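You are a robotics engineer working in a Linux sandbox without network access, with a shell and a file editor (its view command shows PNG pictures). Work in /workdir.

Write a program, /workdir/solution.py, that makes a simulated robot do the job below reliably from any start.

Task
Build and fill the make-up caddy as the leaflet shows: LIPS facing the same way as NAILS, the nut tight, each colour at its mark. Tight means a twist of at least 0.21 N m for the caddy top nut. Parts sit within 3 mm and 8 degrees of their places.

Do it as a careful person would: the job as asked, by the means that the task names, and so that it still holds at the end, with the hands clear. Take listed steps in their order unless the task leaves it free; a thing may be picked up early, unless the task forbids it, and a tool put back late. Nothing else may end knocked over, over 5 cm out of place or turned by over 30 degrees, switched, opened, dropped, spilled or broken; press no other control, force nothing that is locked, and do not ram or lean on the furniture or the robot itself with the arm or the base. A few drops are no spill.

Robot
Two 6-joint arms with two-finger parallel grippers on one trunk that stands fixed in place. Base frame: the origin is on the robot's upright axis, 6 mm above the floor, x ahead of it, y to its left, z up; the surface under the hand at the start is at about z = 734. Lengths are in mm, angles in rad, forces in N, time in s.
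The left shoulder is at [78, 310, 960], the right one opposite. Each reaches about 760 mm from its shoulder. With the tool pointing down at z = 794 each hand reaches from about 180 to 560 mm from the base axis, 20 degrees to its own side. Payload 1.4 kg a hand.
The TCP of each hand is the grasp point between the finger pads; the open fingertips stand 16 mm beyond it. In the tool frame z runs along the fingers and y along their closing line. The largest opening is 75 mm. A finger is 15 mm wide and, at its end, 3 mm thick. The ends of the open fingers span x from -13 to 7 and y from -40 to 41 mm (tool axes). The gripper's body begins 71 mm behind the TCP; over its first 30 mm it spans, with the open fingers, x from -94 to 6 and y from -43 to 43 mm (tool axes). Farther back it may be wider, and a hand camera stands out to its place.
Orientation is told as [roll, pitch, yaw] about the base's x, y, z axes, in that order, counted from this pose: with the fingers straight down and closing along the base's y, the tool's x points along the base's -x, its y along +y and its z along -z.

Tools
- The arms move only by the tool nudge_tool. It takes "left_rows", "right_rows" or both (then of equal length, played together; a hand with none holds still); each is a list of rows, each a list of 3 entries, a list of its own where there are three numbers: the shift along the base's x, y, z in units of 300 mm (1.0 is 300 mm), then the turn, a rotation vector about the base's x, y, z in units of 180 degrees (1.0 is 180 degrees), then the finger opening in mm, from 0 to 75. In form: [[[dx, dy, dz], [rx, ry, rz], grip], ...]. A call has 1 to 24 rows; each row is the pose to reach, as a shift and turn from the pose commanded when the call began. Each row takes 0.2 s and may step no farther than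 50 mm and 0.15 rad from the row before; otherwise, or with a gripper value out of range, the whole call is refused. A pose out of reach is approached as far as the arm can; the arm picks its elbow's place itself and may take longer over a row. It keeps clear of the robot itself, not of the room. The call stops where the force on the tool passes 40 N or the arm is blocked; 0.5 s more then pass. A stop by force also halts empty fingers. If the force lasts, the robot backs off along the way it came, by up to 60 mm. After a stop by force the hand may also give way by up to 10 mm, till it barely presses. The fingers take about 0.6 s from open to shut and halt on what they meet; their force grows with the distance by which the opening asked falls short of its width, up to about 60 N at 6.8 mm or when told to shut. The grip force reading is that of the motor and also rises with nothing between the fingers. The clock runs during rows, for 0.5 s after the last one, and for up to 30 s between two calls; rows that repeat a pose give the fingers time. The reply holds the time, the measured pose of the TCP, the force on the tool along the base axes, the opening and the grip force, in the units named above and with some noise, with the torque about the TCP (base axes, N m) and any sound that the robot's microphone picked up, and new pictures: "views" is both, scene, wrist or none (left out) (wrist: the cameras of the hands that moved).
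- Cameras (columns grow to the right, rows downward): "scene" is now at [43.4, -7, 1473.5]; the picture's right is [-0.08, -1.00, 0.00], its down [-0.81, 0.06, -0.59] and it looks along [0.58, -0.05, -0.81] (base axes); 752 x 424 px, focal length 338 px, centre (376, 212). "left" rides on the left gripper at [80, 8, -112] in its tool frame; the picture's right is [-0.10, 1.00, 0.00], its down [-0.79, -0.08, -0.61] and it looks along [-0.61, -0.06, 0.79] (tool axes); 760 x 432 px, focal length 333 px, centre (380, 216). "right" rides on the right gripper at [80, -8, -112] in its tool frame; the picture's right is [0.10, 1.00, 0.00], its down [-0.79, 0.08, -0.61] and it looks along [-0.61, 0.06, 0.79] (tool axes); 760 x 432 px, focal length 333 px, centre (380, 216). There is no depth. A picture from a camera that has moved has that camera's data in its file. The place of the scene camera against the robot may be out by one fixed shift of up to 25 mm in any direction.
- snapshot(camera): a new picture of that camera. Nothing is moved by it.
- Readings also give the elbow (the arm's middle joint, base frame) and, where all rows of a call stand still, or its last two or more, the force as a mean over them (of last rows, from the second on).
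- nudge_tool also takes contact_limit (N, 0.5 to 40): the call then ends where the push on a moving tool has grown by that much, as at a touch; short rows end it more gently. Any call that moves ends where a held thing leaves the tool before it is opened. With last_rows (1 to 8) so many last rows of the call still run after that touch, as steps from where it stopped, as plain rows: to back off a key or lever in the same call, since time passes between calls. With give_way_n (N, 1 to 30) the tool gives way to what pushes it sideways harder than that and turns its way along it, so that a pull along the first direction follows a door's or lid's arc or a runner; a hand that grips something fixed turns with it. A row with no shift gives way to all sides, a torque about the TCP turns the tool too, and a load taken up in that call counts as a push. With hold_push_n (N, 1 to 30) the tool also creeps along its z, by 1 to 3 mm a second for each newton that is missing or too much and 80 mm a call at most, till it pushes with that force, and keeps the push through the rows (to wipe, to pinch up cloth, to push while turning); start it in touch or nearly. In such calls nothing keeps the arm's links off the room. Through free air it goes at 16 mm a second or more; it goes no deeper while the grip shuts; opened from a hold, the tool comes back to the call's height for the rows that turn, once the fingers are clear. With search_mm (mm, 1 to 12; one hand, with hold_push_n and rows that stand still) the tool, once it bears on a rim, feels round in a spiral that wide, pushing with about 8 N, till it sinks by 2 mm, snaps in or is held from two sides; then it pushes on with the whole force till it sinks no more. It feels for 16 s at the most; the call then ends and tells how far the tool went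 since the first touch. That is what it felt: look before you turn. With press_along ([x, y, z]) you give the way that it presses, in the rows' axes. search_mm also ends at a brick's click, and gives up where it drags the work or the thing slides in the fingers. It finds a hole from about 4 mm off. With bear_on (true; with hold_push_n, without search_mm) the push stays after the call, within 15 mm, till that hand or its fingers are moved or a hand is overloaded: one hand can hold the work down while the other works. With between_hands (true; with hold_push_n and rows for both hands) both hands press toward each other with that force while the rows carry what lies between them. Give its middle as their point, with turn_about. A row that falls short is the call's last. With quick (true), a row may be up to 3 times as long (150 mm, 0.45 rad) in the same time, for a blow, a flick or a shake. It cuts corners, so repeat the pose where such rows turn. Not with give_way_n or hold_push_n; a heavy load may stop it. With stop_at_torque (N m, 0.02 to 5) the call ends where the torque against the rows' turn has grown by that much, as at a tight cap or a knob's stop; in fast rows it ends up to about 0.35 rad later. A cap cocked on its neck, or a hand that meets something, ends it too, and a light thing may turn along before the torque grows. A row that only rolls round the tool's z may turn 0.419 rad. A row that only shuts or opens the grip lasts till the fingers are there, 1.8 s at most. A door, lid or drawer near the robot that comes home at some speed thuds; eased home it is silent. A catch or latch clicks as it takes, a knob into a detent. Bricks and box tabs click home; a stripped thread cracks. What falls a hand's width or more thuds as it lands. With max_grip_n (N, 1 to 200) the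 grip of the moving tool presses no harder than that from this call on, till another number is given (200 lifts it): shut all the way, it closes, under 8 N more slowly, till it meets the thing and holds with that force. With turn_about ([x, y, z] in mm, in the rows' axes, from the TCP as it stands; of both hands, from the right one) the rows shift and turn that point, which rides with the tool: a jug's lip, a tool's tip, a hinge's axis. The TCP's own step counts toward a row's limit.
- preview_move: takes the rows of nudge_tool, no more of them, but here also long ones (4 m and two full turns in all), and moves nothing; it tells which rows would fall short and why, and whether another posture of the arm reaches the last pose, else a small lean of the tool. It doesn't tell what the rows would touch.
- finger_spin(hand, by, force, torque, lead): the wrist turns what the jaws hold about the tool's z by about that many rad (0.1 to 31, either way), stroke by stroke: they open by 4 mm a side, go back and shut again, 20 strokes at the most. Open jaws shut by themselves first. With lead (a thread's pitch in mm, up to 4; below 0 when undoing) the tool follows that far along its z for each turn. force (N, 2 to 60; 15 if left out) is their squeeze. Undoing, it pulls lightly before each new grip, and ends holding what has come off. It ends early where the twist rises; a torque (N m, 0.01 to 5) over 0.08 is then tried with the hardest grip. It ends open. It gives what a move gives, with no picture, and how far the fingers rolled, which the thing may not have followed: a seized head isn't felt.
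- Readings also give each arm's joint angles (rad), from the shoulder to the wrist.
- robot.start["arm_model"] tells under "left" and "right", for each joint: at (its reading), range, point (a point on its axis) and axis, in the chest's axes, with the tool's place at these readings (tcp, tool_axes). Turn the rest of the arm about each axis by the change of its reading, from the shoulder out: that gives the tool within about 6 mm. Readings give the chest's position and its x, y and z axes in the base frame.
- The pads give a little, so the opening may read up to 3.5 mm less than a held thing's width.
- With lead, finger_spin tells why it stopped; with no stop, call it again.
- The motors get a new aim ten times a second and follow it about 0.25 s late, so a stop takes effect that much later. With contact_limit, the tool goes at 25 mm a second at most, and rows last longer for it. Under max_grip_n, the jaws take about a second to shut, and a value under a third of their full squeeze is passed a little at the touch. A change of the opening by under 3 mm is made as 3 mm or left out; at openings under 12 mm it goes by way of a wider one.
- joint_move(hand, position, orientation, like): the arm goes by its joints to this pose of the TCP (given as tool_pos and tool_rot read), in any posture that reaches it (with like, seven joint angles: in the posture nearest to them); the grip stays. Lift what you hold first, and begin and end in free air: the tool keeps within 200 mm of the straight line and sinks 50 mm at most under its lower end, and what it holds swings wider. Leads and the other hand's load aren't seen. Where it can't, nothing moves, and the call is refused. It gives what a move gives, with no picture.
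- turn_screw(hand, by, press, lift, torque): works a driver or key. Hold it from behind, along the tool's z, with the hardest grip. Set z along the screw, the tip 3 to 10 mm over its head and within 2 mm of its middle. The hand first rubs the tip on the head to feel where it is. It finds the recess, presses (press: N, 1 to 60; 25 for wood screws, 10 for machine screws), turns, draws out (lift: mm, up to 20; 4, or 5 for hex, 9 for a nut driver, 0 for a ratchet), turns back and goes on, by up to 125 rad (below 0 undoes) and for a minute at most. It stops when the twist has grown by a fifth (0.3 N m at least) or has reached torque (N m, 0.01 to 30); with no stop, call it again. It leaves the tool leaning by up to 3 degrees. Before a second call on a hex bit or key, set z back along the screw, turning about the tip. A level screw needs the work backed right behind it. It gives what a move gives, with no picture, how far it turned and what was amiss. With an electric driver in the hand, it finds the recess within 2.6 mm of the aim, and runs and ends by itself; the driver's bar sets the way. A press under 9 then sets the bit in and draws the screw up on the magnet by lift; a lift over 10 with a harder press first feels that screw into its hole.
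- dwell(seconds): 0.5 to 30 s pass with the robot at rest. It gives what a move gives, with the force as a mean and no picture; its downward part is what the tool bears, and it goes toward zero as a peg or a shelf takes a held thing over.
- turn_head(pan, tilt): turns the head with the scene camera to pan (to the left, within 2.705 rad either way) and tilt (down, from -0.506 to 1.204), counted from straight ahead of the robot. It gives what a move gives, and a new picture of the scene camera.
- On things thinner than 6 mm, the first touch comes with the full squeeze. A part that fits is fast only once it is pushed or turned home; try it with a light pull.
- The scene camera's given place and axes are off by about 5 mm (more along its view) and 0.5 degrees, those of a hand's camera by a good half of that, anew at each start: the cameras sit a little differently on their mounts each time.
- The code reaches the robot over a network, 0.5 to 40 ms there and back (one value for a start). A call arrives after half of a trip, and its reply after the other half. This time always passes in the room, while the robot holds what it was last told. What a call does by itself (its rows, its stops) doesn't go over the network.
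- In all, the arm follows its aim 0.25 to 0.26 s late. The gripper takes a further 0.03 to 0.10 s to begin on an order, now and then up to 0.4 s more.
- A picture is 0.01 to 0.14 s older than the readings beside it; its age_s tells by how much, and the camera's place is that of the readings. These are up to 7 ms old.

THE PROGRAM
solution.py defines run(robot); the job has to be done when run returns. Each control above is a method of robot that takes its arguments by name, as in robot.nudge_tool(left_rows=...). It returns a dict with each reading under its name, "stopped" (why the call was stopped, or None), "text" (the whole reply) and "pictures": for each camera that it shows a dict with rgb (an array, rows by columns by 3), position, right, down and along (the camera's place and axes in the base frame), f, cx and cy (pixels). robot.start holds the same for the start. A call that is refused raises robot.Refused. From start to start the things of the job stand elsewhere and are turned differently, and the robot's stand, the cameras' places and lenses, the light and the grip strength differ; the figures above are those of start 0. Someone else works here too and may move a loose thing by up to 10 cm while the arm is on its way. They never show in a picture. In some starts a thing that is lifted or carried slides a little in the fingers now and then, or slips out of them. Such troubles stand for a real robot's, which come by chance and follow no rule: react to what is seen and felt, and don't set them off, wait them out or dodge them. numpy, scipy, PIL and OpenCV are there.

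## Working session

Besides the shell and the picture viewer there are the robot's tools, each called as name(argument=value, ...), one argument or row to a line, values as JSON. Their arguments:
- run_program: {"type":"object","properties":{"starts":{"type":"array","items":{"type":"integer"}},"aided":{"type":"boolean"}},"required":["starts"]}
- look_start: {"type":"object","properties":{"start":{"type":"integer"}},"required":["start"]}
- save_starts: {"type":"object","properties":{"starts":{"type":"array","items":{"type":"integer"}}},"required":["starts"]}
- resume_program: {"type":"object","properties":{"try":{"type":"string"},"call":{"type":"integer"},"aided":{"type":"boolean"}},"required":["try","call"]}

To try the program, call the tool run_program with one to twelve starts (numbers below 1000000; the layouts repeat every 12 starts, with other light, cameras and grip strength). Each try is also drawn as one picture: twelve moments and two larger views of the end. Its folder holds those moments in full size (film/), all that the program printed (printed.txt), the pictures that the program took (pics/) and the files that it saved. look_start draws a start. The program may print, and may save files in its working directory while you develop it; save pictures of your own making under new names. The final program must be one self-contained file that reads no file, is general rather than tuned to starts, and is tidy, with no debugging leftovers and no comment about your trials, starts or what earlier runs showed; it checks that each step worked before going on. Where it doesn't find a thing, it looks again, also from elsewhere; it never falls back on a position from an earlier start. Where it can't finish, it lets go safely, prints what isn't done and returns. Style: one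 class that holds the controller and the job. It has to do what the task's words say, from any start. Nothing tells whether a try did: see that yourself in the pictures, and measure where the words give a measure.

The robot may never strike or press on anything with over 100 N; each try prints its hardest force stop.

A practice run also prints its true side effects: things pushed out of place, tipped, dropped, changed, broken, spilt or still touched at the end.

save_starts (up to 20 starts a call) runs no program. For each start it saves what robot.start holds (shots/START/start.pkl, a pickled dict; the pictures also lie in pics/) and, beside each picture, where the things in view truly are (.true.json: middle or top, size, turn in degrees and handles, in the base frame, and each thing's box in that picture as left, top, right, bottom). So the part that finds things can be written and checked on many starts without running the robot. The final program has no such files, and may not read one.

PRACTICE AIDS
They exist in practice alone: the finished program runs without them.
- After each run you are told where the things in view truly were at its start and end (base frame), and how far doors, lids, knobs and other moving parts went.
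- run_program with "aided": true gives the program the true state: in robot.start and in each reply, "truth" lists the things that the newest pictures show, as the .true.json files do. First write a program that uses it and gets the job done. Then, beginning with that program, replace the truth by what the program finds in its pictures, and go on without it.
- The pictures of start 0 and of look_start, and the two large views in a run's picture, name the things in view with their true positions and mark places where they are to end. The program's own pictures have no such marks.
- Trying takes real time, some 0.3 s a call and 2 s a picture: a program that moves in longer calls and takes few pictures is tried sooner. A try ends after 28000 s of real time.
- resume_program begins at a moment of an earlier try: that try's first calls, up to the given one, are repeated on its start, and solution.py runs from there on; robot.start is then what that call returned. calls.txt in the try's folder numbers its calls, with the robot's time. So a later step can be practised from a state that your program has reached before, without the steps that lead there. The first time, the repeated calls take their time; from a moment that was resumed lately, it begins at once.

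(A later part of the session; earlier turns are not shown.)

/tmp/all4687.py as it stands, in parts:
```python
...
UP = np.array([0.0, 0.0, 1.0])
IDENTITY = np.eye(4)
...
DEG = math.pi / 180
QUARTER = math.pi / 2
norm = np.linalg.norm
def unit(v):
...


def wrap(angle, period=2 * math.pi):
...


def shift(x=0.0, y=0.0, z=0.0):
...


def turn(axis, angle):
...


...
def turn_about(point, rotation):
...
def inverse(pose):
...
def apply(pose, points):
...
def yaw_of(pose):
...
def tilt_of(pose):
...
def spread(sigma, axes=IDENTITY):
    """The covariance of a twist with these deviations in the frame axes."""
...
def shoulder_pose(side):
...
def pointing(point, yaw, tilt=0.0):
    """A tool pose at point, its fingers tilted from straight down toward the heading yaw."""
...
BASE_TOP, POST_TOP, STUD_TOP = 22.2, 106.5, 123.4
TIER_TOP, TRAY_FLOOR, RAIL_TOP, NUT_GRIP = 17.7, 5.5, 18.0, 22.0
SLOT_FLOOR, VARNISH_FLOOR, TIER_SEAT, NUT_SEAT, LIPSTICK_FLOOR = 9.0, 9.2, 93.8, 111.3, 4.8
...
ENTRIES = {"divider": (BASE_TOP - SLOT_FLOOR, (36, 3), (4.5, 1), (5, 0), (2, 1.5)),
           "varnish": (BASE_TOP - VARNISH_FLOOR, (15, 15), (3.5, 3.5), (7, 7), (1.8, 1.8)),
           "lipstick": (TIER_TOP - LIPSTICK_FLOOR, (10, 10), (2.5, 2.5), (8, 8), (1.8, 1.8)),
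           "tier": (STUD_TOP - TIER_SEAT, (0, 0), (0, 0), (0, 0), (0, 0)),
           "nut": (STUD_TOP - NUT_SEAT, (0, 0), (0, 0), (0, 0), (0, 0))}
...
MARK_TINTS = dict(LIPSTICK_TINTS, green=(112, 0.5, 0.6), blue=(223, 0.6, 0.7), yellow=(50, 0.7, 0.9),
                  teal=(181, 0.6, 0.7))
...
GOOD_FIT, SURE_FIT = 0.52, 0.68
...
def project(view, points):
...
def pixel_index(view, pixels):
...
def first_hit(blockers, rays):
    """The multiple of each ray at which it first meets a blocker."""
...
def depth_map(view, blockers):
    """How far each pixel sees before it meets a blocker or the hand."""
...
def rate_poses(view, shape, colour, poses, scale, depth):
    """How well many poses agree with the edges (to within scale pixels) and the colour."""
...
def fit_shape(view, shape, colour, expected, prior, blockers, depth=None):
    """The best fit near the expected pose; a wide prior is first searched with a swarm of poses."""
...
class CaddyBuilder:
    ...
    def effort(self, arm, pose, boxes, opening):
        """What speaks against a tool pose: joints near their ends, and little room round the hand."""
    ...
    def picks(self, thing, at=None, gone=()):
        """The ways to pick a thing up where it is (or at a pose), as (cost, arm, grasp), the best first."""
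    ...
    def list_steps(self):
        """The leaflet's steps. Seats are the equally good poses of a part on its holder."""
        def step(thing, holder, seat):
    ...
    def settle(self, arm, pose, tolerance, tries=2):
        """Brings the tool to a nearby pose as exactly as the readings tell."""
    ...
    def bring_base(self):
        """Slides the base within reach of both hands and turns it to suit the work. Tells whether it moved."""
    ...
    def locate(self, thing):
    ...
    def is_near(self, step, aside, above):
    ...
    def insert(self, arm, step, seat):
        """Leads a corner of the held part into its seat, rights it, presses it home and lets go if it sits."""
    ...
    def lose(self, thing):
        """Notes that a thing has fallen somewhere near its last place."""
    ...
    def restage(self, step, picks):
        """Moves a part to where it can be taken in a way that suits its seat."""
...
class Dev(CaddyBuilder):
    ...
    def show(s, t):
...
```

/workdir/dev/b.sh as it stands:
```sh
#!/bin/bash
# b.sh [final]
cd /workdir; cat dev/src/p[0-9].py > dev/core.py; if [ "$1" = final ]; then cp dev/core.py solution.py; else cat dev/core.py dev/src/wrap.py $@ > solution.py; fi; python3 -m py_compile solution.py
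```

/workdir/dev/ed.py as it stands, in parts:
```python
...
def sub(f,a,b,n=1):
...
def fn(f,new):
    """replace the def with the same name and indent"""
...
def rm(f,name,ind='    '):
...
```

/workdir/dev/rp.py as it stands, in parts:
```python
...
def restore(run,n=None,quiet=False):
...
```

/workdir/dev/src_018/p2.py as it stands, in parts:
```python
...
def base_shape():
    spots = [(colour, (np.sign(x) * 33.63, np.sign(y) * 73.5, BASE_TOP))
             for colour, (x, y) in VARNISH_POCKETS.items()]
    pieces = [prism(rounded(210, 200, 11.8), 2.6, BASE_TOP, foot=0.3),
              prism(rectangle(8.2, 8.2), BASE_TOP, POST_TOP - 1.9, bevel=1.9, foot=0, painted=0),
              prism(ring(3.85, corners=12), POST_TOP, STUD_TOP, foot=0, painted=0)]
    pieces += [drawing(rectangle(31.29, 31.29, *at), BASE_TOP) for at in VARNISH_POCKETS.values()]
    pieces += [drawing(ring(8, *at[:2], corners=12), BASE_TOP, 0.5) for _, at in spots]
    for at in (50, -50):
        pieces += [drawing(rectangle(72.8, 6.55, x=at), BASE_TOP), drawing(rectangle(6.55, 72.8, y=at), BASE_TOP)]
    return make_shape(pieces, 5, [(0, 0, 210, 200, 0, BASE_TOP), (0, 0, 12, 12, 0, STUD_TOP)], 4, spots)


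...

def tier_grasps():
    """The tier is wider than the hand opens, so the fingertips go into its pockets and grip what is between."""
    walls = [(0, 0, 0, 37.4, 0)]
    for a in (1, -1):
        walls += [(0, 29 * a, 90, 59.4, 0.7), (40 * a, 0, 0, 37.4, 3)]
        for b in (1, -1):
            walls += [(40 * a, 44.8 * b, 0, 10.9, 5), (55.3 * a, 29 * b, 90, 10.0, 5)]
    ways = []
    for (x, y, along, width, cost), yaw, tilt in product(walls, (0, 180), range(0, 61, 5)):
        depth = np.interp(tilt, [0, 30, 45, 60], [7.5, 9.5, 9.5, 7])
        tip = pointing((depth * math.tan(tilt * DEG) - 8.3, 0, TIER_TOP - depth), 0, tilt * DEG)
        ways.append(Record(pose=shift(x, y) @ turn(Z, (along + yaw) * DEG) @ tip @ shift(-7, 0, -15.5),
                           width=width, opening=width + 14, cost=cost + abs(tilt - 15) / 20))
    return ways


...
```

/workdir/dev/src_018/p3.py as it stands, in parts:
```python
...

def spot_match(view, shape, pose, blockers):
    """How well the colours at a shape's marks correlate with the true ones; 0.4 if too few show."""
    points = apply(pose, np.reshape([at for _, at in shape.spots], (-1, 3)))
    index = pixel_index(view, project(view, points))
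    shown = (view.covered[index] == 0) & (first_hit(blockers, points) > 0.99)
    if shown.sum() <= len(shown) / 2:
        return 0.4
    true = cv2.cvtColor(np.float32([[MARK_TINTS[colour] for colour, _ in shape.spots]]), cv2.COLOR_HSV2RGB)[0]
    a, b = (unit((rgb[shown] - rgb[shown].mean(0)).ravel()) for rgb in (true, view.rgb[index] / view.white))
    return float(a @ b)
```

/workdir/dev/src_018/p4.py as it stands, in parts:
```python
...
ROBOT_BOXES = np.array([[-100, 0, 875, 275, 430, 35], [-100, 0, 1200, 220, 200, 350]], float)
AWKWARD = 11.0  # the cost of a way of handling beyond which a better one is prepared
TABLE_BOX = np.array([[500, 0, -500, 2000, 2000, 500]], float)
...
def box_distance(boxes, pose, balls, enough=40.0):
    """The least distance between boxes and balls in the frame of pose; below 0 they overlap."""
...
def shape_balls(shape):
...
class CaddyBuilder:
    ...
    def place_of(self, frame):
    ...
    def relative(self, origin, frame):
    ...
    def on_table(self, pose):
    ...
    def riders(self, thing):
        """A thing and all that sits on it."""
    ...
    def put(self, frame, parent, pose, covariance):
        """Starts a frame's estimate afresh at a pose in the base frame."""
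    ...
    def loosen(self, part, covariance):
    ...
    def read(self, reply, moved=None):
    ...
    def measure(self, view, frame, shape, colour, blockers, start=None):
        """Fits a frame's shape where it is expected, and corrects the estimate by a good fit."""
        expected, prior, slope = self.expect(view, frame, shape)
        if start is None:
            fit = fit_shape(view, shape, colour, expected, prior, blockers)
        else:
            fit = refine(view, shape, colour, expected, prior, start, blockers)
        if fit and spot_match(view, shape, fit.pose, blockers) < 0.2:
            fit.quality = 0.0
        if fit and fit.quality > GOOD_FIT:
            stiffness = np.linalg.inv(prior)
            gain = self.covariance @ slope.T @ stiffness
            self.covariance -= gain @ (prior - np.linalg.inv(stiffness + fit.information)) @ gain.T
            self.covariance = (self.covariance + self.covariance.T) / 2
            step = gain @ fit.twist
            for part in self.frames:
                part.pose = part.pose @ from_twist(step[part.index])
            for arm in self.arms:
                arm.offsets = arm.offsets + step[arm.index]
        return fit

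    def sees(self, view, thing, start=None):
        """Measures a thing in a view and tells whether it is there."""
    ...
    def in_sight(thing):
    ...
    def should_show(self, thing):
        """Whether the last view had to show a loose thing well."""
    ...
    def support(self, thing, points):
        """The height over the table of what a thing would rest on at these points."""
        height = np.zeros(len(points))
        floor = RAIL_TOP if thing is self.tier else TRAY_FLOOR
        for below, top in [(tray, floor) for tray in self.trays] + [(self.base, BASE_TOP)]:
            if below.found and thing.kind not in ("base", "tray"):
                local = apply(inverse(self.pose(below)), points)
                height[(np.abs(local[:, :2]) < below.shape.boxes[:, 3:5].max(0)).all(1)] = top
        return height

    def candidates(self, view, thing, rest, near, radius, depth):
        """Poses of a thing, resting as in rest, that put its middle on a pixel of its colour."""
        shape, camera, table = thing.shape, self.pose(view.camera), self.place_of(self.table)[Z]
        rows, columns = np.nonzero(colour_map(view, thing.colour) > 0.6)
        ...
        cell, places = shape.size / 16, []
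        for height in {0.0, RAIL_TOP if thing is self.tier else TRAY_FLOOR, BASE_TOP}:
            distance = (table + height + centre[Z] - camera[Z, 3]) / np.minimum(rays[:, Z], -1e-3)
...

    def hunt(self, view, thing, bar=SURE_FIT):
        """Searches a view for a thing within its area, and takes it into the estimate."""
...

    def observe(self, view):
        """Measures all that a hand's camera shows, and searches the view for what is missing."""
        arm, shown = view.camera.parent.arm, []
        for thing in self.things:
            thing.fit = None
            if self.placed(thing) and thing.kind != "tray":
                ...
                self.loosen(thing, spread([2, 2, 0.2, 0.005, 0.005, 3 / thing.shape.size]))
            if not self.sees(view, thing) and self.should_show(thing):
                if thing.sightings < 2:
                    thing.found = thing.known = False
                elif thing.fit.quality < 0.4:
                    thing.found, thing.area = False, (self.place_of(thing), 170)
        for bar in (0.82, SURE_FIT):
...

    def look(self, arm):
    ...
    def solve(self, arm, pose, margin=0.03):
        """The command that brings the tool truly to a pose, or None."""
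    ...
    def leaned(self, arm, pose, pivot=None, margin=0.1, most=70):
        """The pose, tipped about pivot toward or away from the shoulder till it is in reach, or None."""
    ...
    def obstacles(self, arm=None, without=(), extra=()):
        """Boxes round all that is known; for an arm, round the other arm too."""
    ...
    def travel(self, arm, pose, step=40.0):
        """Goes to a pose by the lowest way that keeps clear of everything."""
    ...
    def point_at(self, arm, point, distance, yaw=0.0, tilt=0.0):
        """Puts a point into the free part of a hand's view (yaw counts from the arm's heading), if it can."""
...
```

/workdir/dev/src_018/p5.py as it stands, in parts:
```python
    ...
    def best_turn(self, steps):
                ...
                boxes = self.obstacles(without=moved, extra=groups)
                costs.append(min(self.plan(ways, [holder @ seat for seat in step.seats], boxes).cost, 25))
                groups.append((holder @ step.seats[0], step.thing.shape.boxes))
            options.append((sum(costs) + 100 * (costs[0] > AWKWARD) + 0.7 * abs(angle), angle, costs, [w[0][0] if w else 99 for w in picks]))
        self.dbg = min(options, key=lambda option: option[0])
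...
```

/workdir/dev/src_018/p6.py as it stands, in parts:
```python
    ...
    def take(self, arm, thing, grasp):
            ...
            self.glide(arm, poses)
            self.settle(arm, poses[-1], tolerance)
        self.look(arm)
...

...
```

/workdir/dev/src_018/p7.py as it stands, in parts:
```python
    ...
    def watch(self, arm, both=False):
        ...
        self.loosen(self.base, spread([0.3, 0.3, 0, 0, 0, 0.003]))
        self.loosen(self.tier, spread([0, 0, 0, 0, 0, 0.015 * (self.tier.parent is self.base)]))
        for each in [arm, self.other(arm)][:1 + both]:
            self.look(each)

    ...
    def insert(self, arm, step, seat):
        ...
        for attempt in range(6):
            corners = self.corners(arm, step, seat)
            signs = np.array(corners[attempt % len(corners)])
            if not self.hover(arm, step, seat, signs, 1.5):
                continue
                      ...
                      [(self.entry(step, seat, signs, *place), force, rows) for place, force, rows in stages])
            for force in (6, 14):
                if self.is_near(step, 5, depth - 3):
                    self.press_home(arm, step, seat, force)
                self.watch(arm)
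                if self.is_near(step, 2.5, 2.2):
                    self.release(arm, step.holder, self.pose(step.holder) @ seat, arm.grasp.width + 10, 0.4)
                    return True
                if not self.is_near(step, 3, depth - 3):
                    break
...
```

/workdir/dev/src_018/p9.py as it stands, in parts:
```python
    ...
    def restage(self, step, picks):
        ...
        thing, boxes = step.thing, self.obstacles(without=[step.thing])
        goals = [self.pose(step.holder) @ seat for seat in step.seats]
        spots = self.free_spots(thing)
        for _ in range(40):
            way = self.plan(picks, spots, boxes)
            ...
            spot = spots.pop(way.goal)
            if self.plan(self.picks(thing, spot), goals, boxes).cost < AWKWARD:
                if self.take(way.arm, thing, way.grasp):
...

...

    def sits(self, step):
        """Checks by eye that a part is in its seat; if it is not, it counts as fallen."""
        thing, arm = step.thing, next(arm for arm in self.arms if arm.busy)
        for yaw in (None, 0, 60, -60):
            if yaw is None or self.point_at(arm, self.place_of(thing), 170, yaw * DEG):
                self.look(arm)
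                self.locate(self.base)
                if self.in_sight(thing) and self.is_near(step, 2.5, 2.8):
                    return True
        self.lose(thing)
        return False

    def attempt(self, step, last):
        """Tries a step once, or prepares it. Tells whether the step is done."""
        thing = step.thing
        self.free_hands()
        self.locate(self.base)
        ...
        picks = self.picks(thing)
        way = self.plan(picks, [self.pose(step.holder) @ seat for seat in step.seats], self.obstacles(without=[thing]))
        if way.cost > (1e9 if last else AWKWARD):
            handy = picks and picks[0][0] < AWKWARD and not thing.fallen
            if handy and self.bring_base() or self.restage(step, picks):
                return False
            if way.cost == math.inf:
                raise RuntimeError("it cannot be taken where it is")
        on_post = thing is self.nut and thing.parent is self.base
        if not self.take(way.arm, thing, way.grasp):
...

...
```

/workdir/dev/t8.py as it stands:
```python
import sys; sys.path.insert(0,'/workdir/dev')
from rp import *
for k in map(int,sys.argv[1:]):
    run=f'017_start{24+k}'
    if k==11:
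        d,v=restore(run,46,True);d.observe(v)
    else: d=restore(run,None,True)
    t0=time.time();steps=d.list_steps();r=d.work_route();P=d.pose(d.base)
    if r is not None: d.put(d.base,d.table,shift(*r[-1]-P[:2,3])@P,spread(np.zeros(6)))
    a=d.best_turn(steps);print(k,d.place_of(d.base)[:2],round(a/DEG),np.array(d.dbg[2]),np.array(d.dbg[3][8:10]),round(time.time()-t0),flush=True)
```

View /workdir/v/a.png

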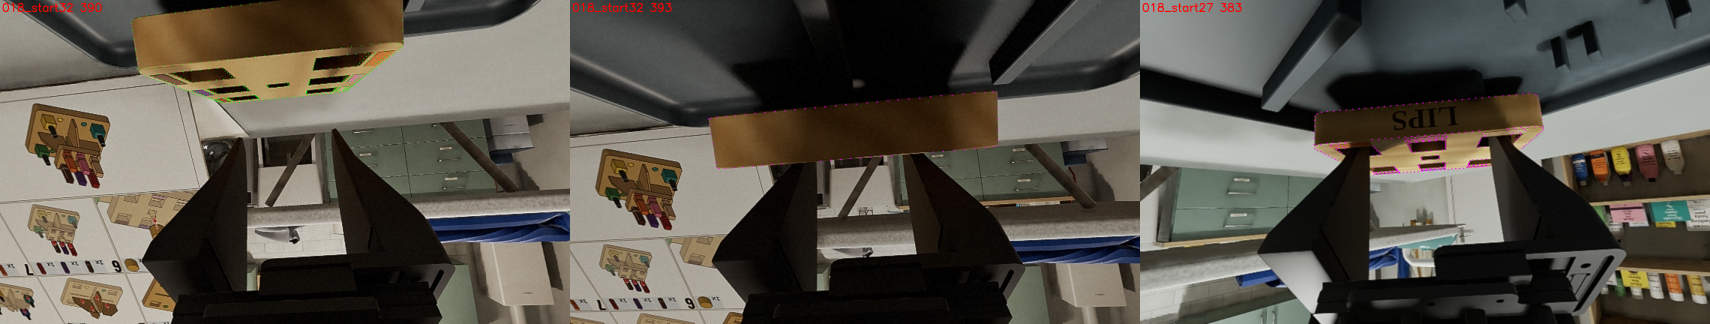

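```bash
cd /workdir/dev && cat > /tmp/e.py <<'EOF'
import sys; sys.path.insert(0,'/workdir/dev')
from ed import *
sub('p2','(0, 0, 12, 12, 0, STUD_TOP)], 4, spots)','(0, 0, 12, 12, 0, STUD_TOP)], 2, spots)')
sub('p2','''def tier_grasps():''','''def entry_pose(kind, signs, height, back=0.0, dip=0.0):
    """A part's pose over its seat, by shares set back from the corner with these signs and dipped to it."""
    corner, margin, angles = np.array(ENTRIES[kind][1:4]) * signs
    dipped = turn_about(np.r_[corner, 0], dip * DEG * np.array([-angles[Y], angles[X], 0]))
    return shift(*-back * margin, height) @ dipped


def tier_grasps():''')
fn('p3','''
def spot_match(view, shape, pose, blockers):
    """How well the colours at a shape's marks correlate with the true ones; 0 if too few show."""
    points = apply(pose, np.array([at for _, at in shape.spots]))
    index = pixel_index(view, project(view, points))
    shown = (view.covered[index] == 0) & (first_hit(blockers, points) > 0.99) & (unit(points) @ pose[:3, Z] < -0.3)
    if shown.sum() <= len(shown) / 2:
        return 0.0
    true = cv2.cvtColor(np.float32([[MARK_TINTS[colour] for colour, _ in shape.spots]]), cv2.COLOR_HSV2RGB)[0]
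    a, b = (unit((rgb[shown] - rgb[shown].mean(0)).ravel()) for rgb in (true, view.rgb[index] / view.white))
    return float(a @ b)
''')
sub('p4','''        if fit and spot_match(view, shape, fit.pose, blockers) < 0.2:
            fit.quality = 0.0
''','''        if fit and frame is self.base:
            matches = [spot_match(view, shape, fit.pose @ turn(Z, k * QUARTER), blockers) for k in range(4)]
            fit.quality *= max(matches) < 0.8 or matches[0] > 0.3 or not matches[0]
''')
sub('p4','''        height = np.zeros(len(points))
        floor =''','''        if thing.parent is self.base:
            return np.full(len(points), TIER_SEAT)
        height = np.zeros(len(points))
        floor =''')
sub('p4','for height in {0.0, RAIL_TOP if thing is self.tier else TRAY_FLOOR, BASE_TOP}:','for height in (0.0, TRAY_FLOOR, RAIL_TOP, BASE_TOP, TIER_SEAT):')
s=open('src/p4.py').read()
a=s.index('    def hunt(');b=s.index('    def observe(')
s=s[:a]+'''    def best_match(self, view, thing, rests, area, others):
        """The best fit of a thing within an area that keeps out of the boxes of others and off its twins."""
        shape, camera, (near, radius) = thing.shape, self.pose(view.camera), area
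        into, blockers = inverse(camera), self.blockers(view, thing)
        depth = depth_map(view, blockers)
        core = shape_balls(shape) if not shape.spots else np.r_[shape.centre, 0][None]
        load = [(self.relative(thing, rider), rider.shape) for rider in self.riders(thing)[1:]]
        twins = [apply(self.pose(twin), shape.centre) for twin in self.things
                 if twin.found and twin.kind == thing.kind and twin is not thing]
        rise, lean = {"tier": (10, 0.15), "base": (8, 0.015), "tray": (3, 0.015)}.get(thing.kind, (2, 0.025))
        scale = max(2.0, shape.size * view.f / norm(near - camera[:3, 3]) / 28)
        matches = []
        for rest in rests:
            poses = self.candidates(view, thing, rest, near, radius, depth)
            if len(poses):
                poses = poses[np.argsort(-rate_poses(view, shape, thing.colour, into @ poses, scale, depth))[:1500]]
            for _ in range(8 if shape.size > 150 else 5):
                if not len(poses):
                    break
                pose = poses[0]
                poses = poses[(norm(poses[:, :3, 3] - pose[:3, 3], axis=1) > shape.size / 8)
                              | (poses[:, :3, X] @ pose[:3, X] < 0.9)]
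                axes = inverse(pose) @ shift(*apply(pose, shape.centre))
                prior = spread([shape.size / 25 + rise / 2] * 2 + [rise, lean, lean, 0.1], axes)
                hiding = blockers + [(into @ pose @ at, rider) for at, rider in load]
                fit = fit_shape(view, shape, thing.colour, into @ pose, prior, hiding, depth)
                if (fit and fit.share > 0.3 and box_distance(others, camera @ fit.pose, core) > -3 * rise
                        and all(norm(apply(camera @ fit.pose, shape.centre) - twin) > shape.size / 5 for twin in twins)):
                    matches.append(Record(fit=fit, pose=pose, blockers=hiding))
        return max(matches, key=lambda match: match.fit.quality + 0.2 * match.fit.share, default=None)

    def hunt(self, view, thing, bar=SURE_FIT):
        """Searches a view for a thing and takes it into the estimate. A covered base is found by its tier."""
        marker = self.tier if self.tier.parent is thing else thing
        shape, mount = marker.shape, self.relative(thing, marker)
        others = self.obstacles(without=self.riders(thing) + self.trays)
        match = self.best_match(view, marker, [IDENTITY], thing.area, others)
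        thing.fit = match and match.fit
        if not match or match.fit.quality < bar:
            return False
        facing = IDENTITY
        if shape.spots:
            ahead, back = (spot_match(view, shape, match.fit.pose @ turn(Z, angle), match.blockers)
                           for angle in (0, math.pi))
            habit = 0.6 * math.cos(yaw_of(match.pose) - yaw_of(self.pose(marker))) if thing.known else 0.0
            if max(ahead, back) < 0.55 and abs(ahead - back + habit) < 0.5:
                return False
            facing = turn(Z, math.pi * (ahead - back + habit < 0))
        pose = match.pose @ facing @ inverse(mount)
        pose = self.on_table(pose) if thing is self.base else pose
        axes = inverse(pose) @ shift(*apply(pose, thing.shape.centre))
        rise, lean = {"tier": (10, 0.15), "tray": (6, 0.03)}.get(thing.kind, (0.4, 0.6 / thing.shape.size))
        self.put(thing, self.table, pose, spread([60, 60, rise, lean, lean, 0.5], axes))
        thing.sightings, thing.tints, thing.found = 0, [], True
        thing.found = self.sees(view, marker, match.fit.pose @ facing)
        thing.known |= thing.found
        return thing.found

'''+s[b:]
open('src/p4.py','w').write(s)
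sub('p4','''        arm, shown = view.camera.parent.arm, []
''','''        arm, shown = view.camera.parent.arm, []
        self.loosen(self.tier, spread([0, 0, 0, 0, 0, 0.03 * (self.tier.parent is self.base)]))
''')
sub('p4','''            if not self.sees(view, thing) and self.should_show(thing):
                if thing.sightings < 2:
                    thing.found = thing.known = False
                elif thing.fit.quality < 0.4:
''','''            if not self.sees(view, thing) and self.should_show(thing):
                if thing.sightings < 2 and thing is not self.base:
                    thing.found = thing.known = False
                elif thing.fit.quality < 0.4 and not (self.tier.parent is thing and self.in_sight(self.tier)):
''')
sub('p7','''        self.loosen(self.tier, spread([0, 0, 0, 0, 0, 0.015 * (self.tier.parent is self.base)]))
''','')
fn('p4','''
    def park(self, arm):
        """Folds an arm up, its camera toward the base. It stays over the table, where the room is known."""
        target = self.place_of(self.base) + 80 * UP
        heading = arm.side * min(arm.side * arm.rest, arm.side * self.heading(arm, target) + 1.25)
        place = apply(shoulder_pose(arm.side) @ turn(Z, heading), np.array([205, 0, 50]))
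        x, y, z = target - place
        roll = np.clip(wrap(math.atan2(y, x) - heading), -1.5, 1.5)
        tilt = np.clip(math.atan2(math.hypot(x, y) + 100, 60 - z) - 0.45, 0.2, 0.65)
        self.travel(arm, self.leaned(arm, pointing(place, heading) @ turn_about((-44, 0, 0), -roll * UP) @ turn(Y, -tilt)))
''')
fn('p7','''
    def entry(self, step, seat, *where):
        """The tool's pose that has the held part in an entry pose."""
        return self.pose(step.holder) @ seat @ entry_pose(step.thing.kind, *where) @ inverse(step.thing.pose)
''')
rm('p7','corners')
fn('p5','''
    def plan(self, picks, goals, boxes, entering=None):
        """The cheapest pick that can also be set down at one of the goals, or led into it as a kind of part."""
        best = Record(cost=math.inf)
        for cost, arm, grasp in picks:
            if cost >= best.cost:
                break
            for number, goal in enumerate(goals):
                total = cost + self.effort(arm, goal @ grasp.pose, boxes, grasp.width + 8)
                if total < best.cost and entering:
                    total += self.corners(arm, entering, goal, grasp.pose, grasp.width, boxes)[0][0]
                if total < best.cost and self.solve(arm, shift(z=35) @ goal @ grasp.pose, 0.1) is not None:
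                    best = Record(cost=total, arm=arm, grasp=grasp, goal=number)
        return best

    def corners(self, arm, kind, goal, hold, width, boxes):
        """The corners of a seat that a part can be led into, as (cost, signs), the handiest first."""
        depth, ways = ENTRIES[kind][0], [(20.0, (0, 0))]
        for signs in product((1, -1), repeat=2) if any(ENTRIES[kind][1]) else [(0, 0)]:
            cost = sum(self.effort(arm, goal @ entry_pose(kind, signs, height, back, 1) @ hold, boxes, width)
                       for height, back in ((depth - 6, 0), (depth + 32, 1)))
            ways.append((cost / 4 + 6 * (kind == "divider" and signs[X] < 0), signs))
        ways = sorted(way for way in ways if way[0] < math.inf)
        return ways[:-1] or ways
''')
sub('p5','[holder @ seat for seat in step.seats], boxes).cost, 25))','[holder @ seat for seat in step.seats], boxes, step.thing.kind).cost, 25))')
sub('p7','''            corners = self.corners(arm, step, seat)
            signs = np.array(corners[attempt % len(corners)])
''','''            corners = self.corners(arm, step.thing.kind, self.pose(step.holder) @ seat, inverse(step.thing.pose),
                                   arm.gap, self.obstacles())
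            signs = np.array(corners[attempt % len(corners)][1])
''')
sub('p7','''            for force in (6, 14):
''','''            for force, aside, above in ((6, 2.5, 2.2), (14, 3.5, 5.5)):
''')
sub('p7','if self.is_near(step, 2.5, 2.2):','if self.is_near(step, aside, above):')
sub('p7','if not self.is_near(step, 3, depth - 3):','if not self.is_near(step, 4, depth - 3):')
sub('p6','self.settle(arm, poses[-1], tolerance)','self.settle(arm, poses[-1], tolerance, 2 if heights[-1] else 4)')
sub('p9','goals, boxes).cost < AWKWARD','goals, boxes, thing.kind).cost < AWKWARD')
sub('p9','''        way = self.plan(picks, [self.pose(step.holder) @ seat for seat in step.seats], self.obstacles(without=[thing]))
''','''        goals = [self.pose(step.holder) @ seat for seat in step.seats]
        way = self.plan(picks, goals, self.obstacles(without=[thing]), thing.kind)
''')
fn('p9','''
    def sits(self, step):
        """Checks by eye that a part is in its seat; if it is not seen there at all, it counts as fallen."""
        thing, arm, seen = step.thing, next(arm for arm in self.arms if arm.busy), False
        for yaw in (None, 0, 60, -60):
            if yaw is None or self.point_at(arm, self.place_of(thing), 170, yaw * DEG):
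                self.loosen(thing, spread([1, 1, 2, 0.04, 0.04, 0.02]) * (yaw is not None))
                self.look(arm)
                self.locate(self.base)
                seen |= self.in_sight(thing)
                if self.in_sight(thing) and self.is_near(step, 2.5, 2.8):
                    return True
        if not seen:
            self.lose(thing)
        return False
''')
EOF
python3 /tmp/e.py; python3 t8.py 0 1 2 3 4  > /tmp/a.txt & python3 t8.py 5 6 7 8 9 10 > /tmp/b.txt; wait; cat /tmp/a.txt /tmp/b.txt; python3 - <<'EOF'
from rp import *
for n in (633,635,637,639,641):
    d,v=restore('018_start35',n,True);d.base.known=True;r=d.hunt(v,d.base);print(n,r,d.show(d.base),d.tier.fit and round(d.tier.fit.quality,2),round(spot_match(v,d.tier.shape,d.tier.fit.pose,[]),2))
EOF
```

```text
0 [330.  30.] -45 [0.7 1.2 0.7 2.3 0.2 0.5 0.  0.  3.2 5.6 0.  1.4 0.3 0.  1.4 0.3] [2.6 3.3] 11
1 [ 350. -210.] -75 [10.1 25.   8.6  4.4  0.   0.   0.   0.  25.   5.7  0.   1.5  0.3  0.   1.6  0.3] [6.8 3.4] 6
2 [340.  20.] -90 [1.3 0.6 0.9 0.2 2.2 1.3 0.5 0.5 0.8 6.4 0.  1.4 0.  0.  1.4 0. ] [0.1 4.2] 4
3 [340.  10.] -60 [ 0.9  0.7  0.8  1.8  0.1  0.2  0.   0.   2.  25.   0.   1.9  0.3  0.   1.7  0.3] [ 2. 99.] 3
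4 [320. -10.] 30 [ 0.6  1.9  0.8  1.9  1.2  3.1  0.3  0.6  3.3 25.   0.   1.4  0.3  0.   1.4  0.3] [ 2.3 99. ] 3
5 [340.  40.] -105 [0.6 0.9 1.3 0.7 0.5 0.5 0.  0.  2.5 6.5 0.  1.4 0.  0.  1.4 0. ] [1.3 4.1] 8
6 [330.  20.] -135 [ 1.2  0.7  0.9  2.7  0.3  0.3  0.   0.   6.3 25.   0.   1.4  0.   0.   1.4  0. ] [ 6.3 99. ] 4
7 [330.   0.] 0 [ 0.7  0.7  1.4  0.2  0.5  0.8  0.   0.   2.7 25.   0.   1.4  0.   0.   1.4  0. ] [ 0.5 99. ] 3
8 [310. -10.] -15 [1.8 0.6 3.  0.4 6.7 1.3 0.  0.1 3.  6.6 0.  1.4 0.  0.  1.4 0. ] [2.6 4.1] 7
9 [340. -20.] -75 [0.7 0.7 4.3 0.4 1.2 2.2 0.3 0.5 1.8 4.8 0.  1.4 0.  0.  1.4 0. ] [0.6 2.3] 9
10 [340. -60.] 120 [ 1.3  0.9  0.8  0.2  0.   0.2  0.   0.   2.8 25.   0.   1.4  0.   0.   1.4  0. ] [ 2.3 99. ] 3
633 True [334.1  18.  746.7] yaw 41.0 tilt 0.0 0.89 0.93
635 True [334.9  18.3 746.5] yaw 41.4 tilt 0.0 0.89 0.8
637 True [334.   17.9 746.6] yaw 41.0 tilt 0.0 0.93 0.96
639 True [334.2  19.2 746.6] yaw 41.2 tilt 0.0 0.89 0.94
641 True [333.9  19.8 746.7] yaw 41.0 tilt 0.0 0.8 0.93
```

```bash
cd /workdir/dev && python3 - <<'EOF'
from rp import *
d=restore('017_start25',None,True);steps=d.list_steps()
for t in d.trays: d.put(t,d.table,d.on_table(d.pose(t)),spread(np.zeros(6)))
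for pl in ((350,-210),(320,-200),(300,-130),(290,-60)):
  d.put(d.base,d.table,d.pose(d.table)@shift(*pl),spread(np.zeros(6)));print(pl)
  for st,gone in ((steps[0],[]),(steps[3],d.dividers[:3]),(steps[8],d.dividers)):
    p=d.picks(st.thing,gone=gone);o=[]
    for a in range(-180,180,30):
        G=d.pose(d.base)@turn(Z,a*DEG)@(steps[0] if st.thing.kind=='divider' else st).seats[0];B=d.obstacles(without=[st.thing])
        w=d.plan(p,[G],B,st.thing.kind)
        o.append('-' if w.cost>20 else f'{a}:{w.cost:.0f}{w.arm.name[0]}{180-tilt_of(w.grasp.pose)/DEG:.0f}')
    print('  ',st.thing.kind,' '.join(o))
EOF
```

```text
(350, -210)
   divider - -150:6r25 -120:1r25 -90:1r25 -60:8r15 - - - - 90:4l25 120:1r25 150:7l25
   divider - - -120:1r45 -90:2r45 - - - - - 90:8l20 120:3r45 150:12l25
   tier - - - - - -30:7l50 0:7l50 30:7l50 60:9l60 - - -
(320, -200)
   divider - - -120:1r25 -90:1r25 -60:5r20 - - - - 90:3l20 120:2r25 -
   divider - - -120:2r45 -90:2r45 - - - - - 90:8l20 120:5r40 -
   tier - - - - - -30:7l50 0:7l50 30:9l60 - - - -
(300, -130)
   divider - -150:4l20 -120:1r25 -90:1r25 -60:2r25 -30:5l25 0:3l20 30:2l10 60:3l0 90:3l20 120:3l20 -
   divider - -150:6l20 -120:3r45 -90:1r45 -60:5r40 -30:8l25 0:4l20 30:4l20 60:8l5 90:8l20 120:8l15 -
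   tier - - - - - -30:7l50 0:7l50 - - - - -
(290, -60)
   divider - -150:6l25 -120:1l10 -90:1l10 -60:1l10 -30:1l10 0:1l10 30:1l5 60:2l0 90:3l20 120:4l20 -
   divider - -150:9l25 -120:4l20 -90:1r45 -60:1r45 -30:4l20 0:4l15 30:4l20 60:6l10 90:8l20 120:8l15 -
   tier - - - - - -30:7l50 0:7l50 - - - - -
```

```bash
cd /workdir/dev && cat > /tmp/e.py <<'EOF'
import sys; sys.path.insert(0,'/workdir/dev')
from ed import *
sub('p3','AWKWARD = 11.0  # the cost of a way of handling beyond which a better one is prepared','AWKWARD = 5.5  # how much dearer than the best pick a way of handling may be before a better one is prepared')
sub('p5','''                costs.append(min(self.plan(ways, [holder @ seat for seat in step.seats], boxes, step.thing.kind).cost, 25))
''','''                way = self.plan(ways, [holder @ seat for seat in step.seats], boxes, step.thing.kind)
                costs.append(min(way.cost - ways[0][0], 9) if ways else 0)
''')
sub('p5','sum(costs) + 100 * (costs[0] > AWKWARD) + 0.7','sum(costs) + costs[0] + 100 * (costs[0] > AWKWARD) + 1.5')
sub('p9','''        if way.cost > (1e9 if last else AWKWARD):
            handy = picks and picks[0][0] < AWKWARD and not thing.fallen
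            if handy and self.bring_base() or self.restage(step, picks):
                return False
            if way.cost == math.inf:
                raise RuntimeError("it cannot be taken where it is")
''','''        if not picks:
            raise RuntimeError("it cannot be taken where it is")
        if way.cost > picks[0][0] + AWKWARD and not last and not thing.fallen and self.bring_base():
            return False
        if way.cost > 3 * AWKWARD and self.restage(step, picks):
            return False
        if way.cost == math.inf:
            raise RuntimeError("no grip suits both its place and its seat")
''')
sub('p9','goals, boxes, thing.kind).cost < AWKWARD','goals, boxes, thing.kind).cost < 2 * AWKWARD')
EOF
python3 /tmp/e.py; python3 t8.py 1 4 > /tmp/a.txt & python3 t8.py 8 9 > /tmp/b.txt; wait; cat /tmp/a.txt /tmp/b.txt; ./b.sh
```

```text
1 [ 350. -210.] -75 [10.1 25.   8.6  4.4  0.   0.   0.   0.  25.   5.7  0.   1.5  0.3  0.   1.6  0.3] [6.8 3.4] 6
4 [320. -10.] 30 [ 0.6  1.9  0.8  1.9  1.2  3.1  0.3  0.6  3.3 25.   0.   1.4  0.3  0.   1.4  0.3] [ 2.3 99. ] 3
8 [310. -10.] -15 [1.8 0.6 3.  0.4 6.7 1.3 0.  0.1 3.  6.6 0.  1.4 0.  0.  1.4 0. ] [2.6 4.1] 8
9 [340. -20.] -75 [0.7 0.7 4.3 0.4 1.2 2.2 0.3 0.5 1.8 4.8 0.  1.4 0.  0.  1.4 0. ] [0.6 2.3] 9
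Traceback (most recent call last):
  File "/tmp/e.py", line 3, in <module>
    sub('p3','AWKWARD = 11.0  # the cost of a way of handling beyond which a better one is prepared','AWKWARD = 5.5  # how much dearer than the best pick a way of handling may be before a better one is prepared')
    ~~~^^^^^^^^^^^^^^^^^^^^^^^^^^^^^^^^^^^^^^^^^^^^^^^^^^^^^^^^^^^^^^^^^^^^^^^^^^^^^^^^^^^^^^^^^^^^^^^^^^^^^^^^^^^^^^^^^^^^^^^^^^^^^^^^^^^^^^^^^^^^^^^^^^^^^^^^^^^^^^^^^^^^^^^^^^^^^^^^^^^^^^^^^^^^^^^^^^^^^^^^^^^^^
  File "/workdir/dev/ed.py", line 3, in sub
    p='/workdir/dev/src/'+f+'.py';s=open(p).read();assert s.count(a)>=1,(f,'MISSING',a[:80]);assert n==0 or s.count(a)==n,(f,s.count(a),a[:80]);open(p,'w').write(s.replace(a,b))
                                                          ^^^^^^^^^^^^^
AssertionError: ('p3', 'MISSING', 'AWKWARD = 11.0  # the cost of a way of handling beyond which a better one is pre')
```

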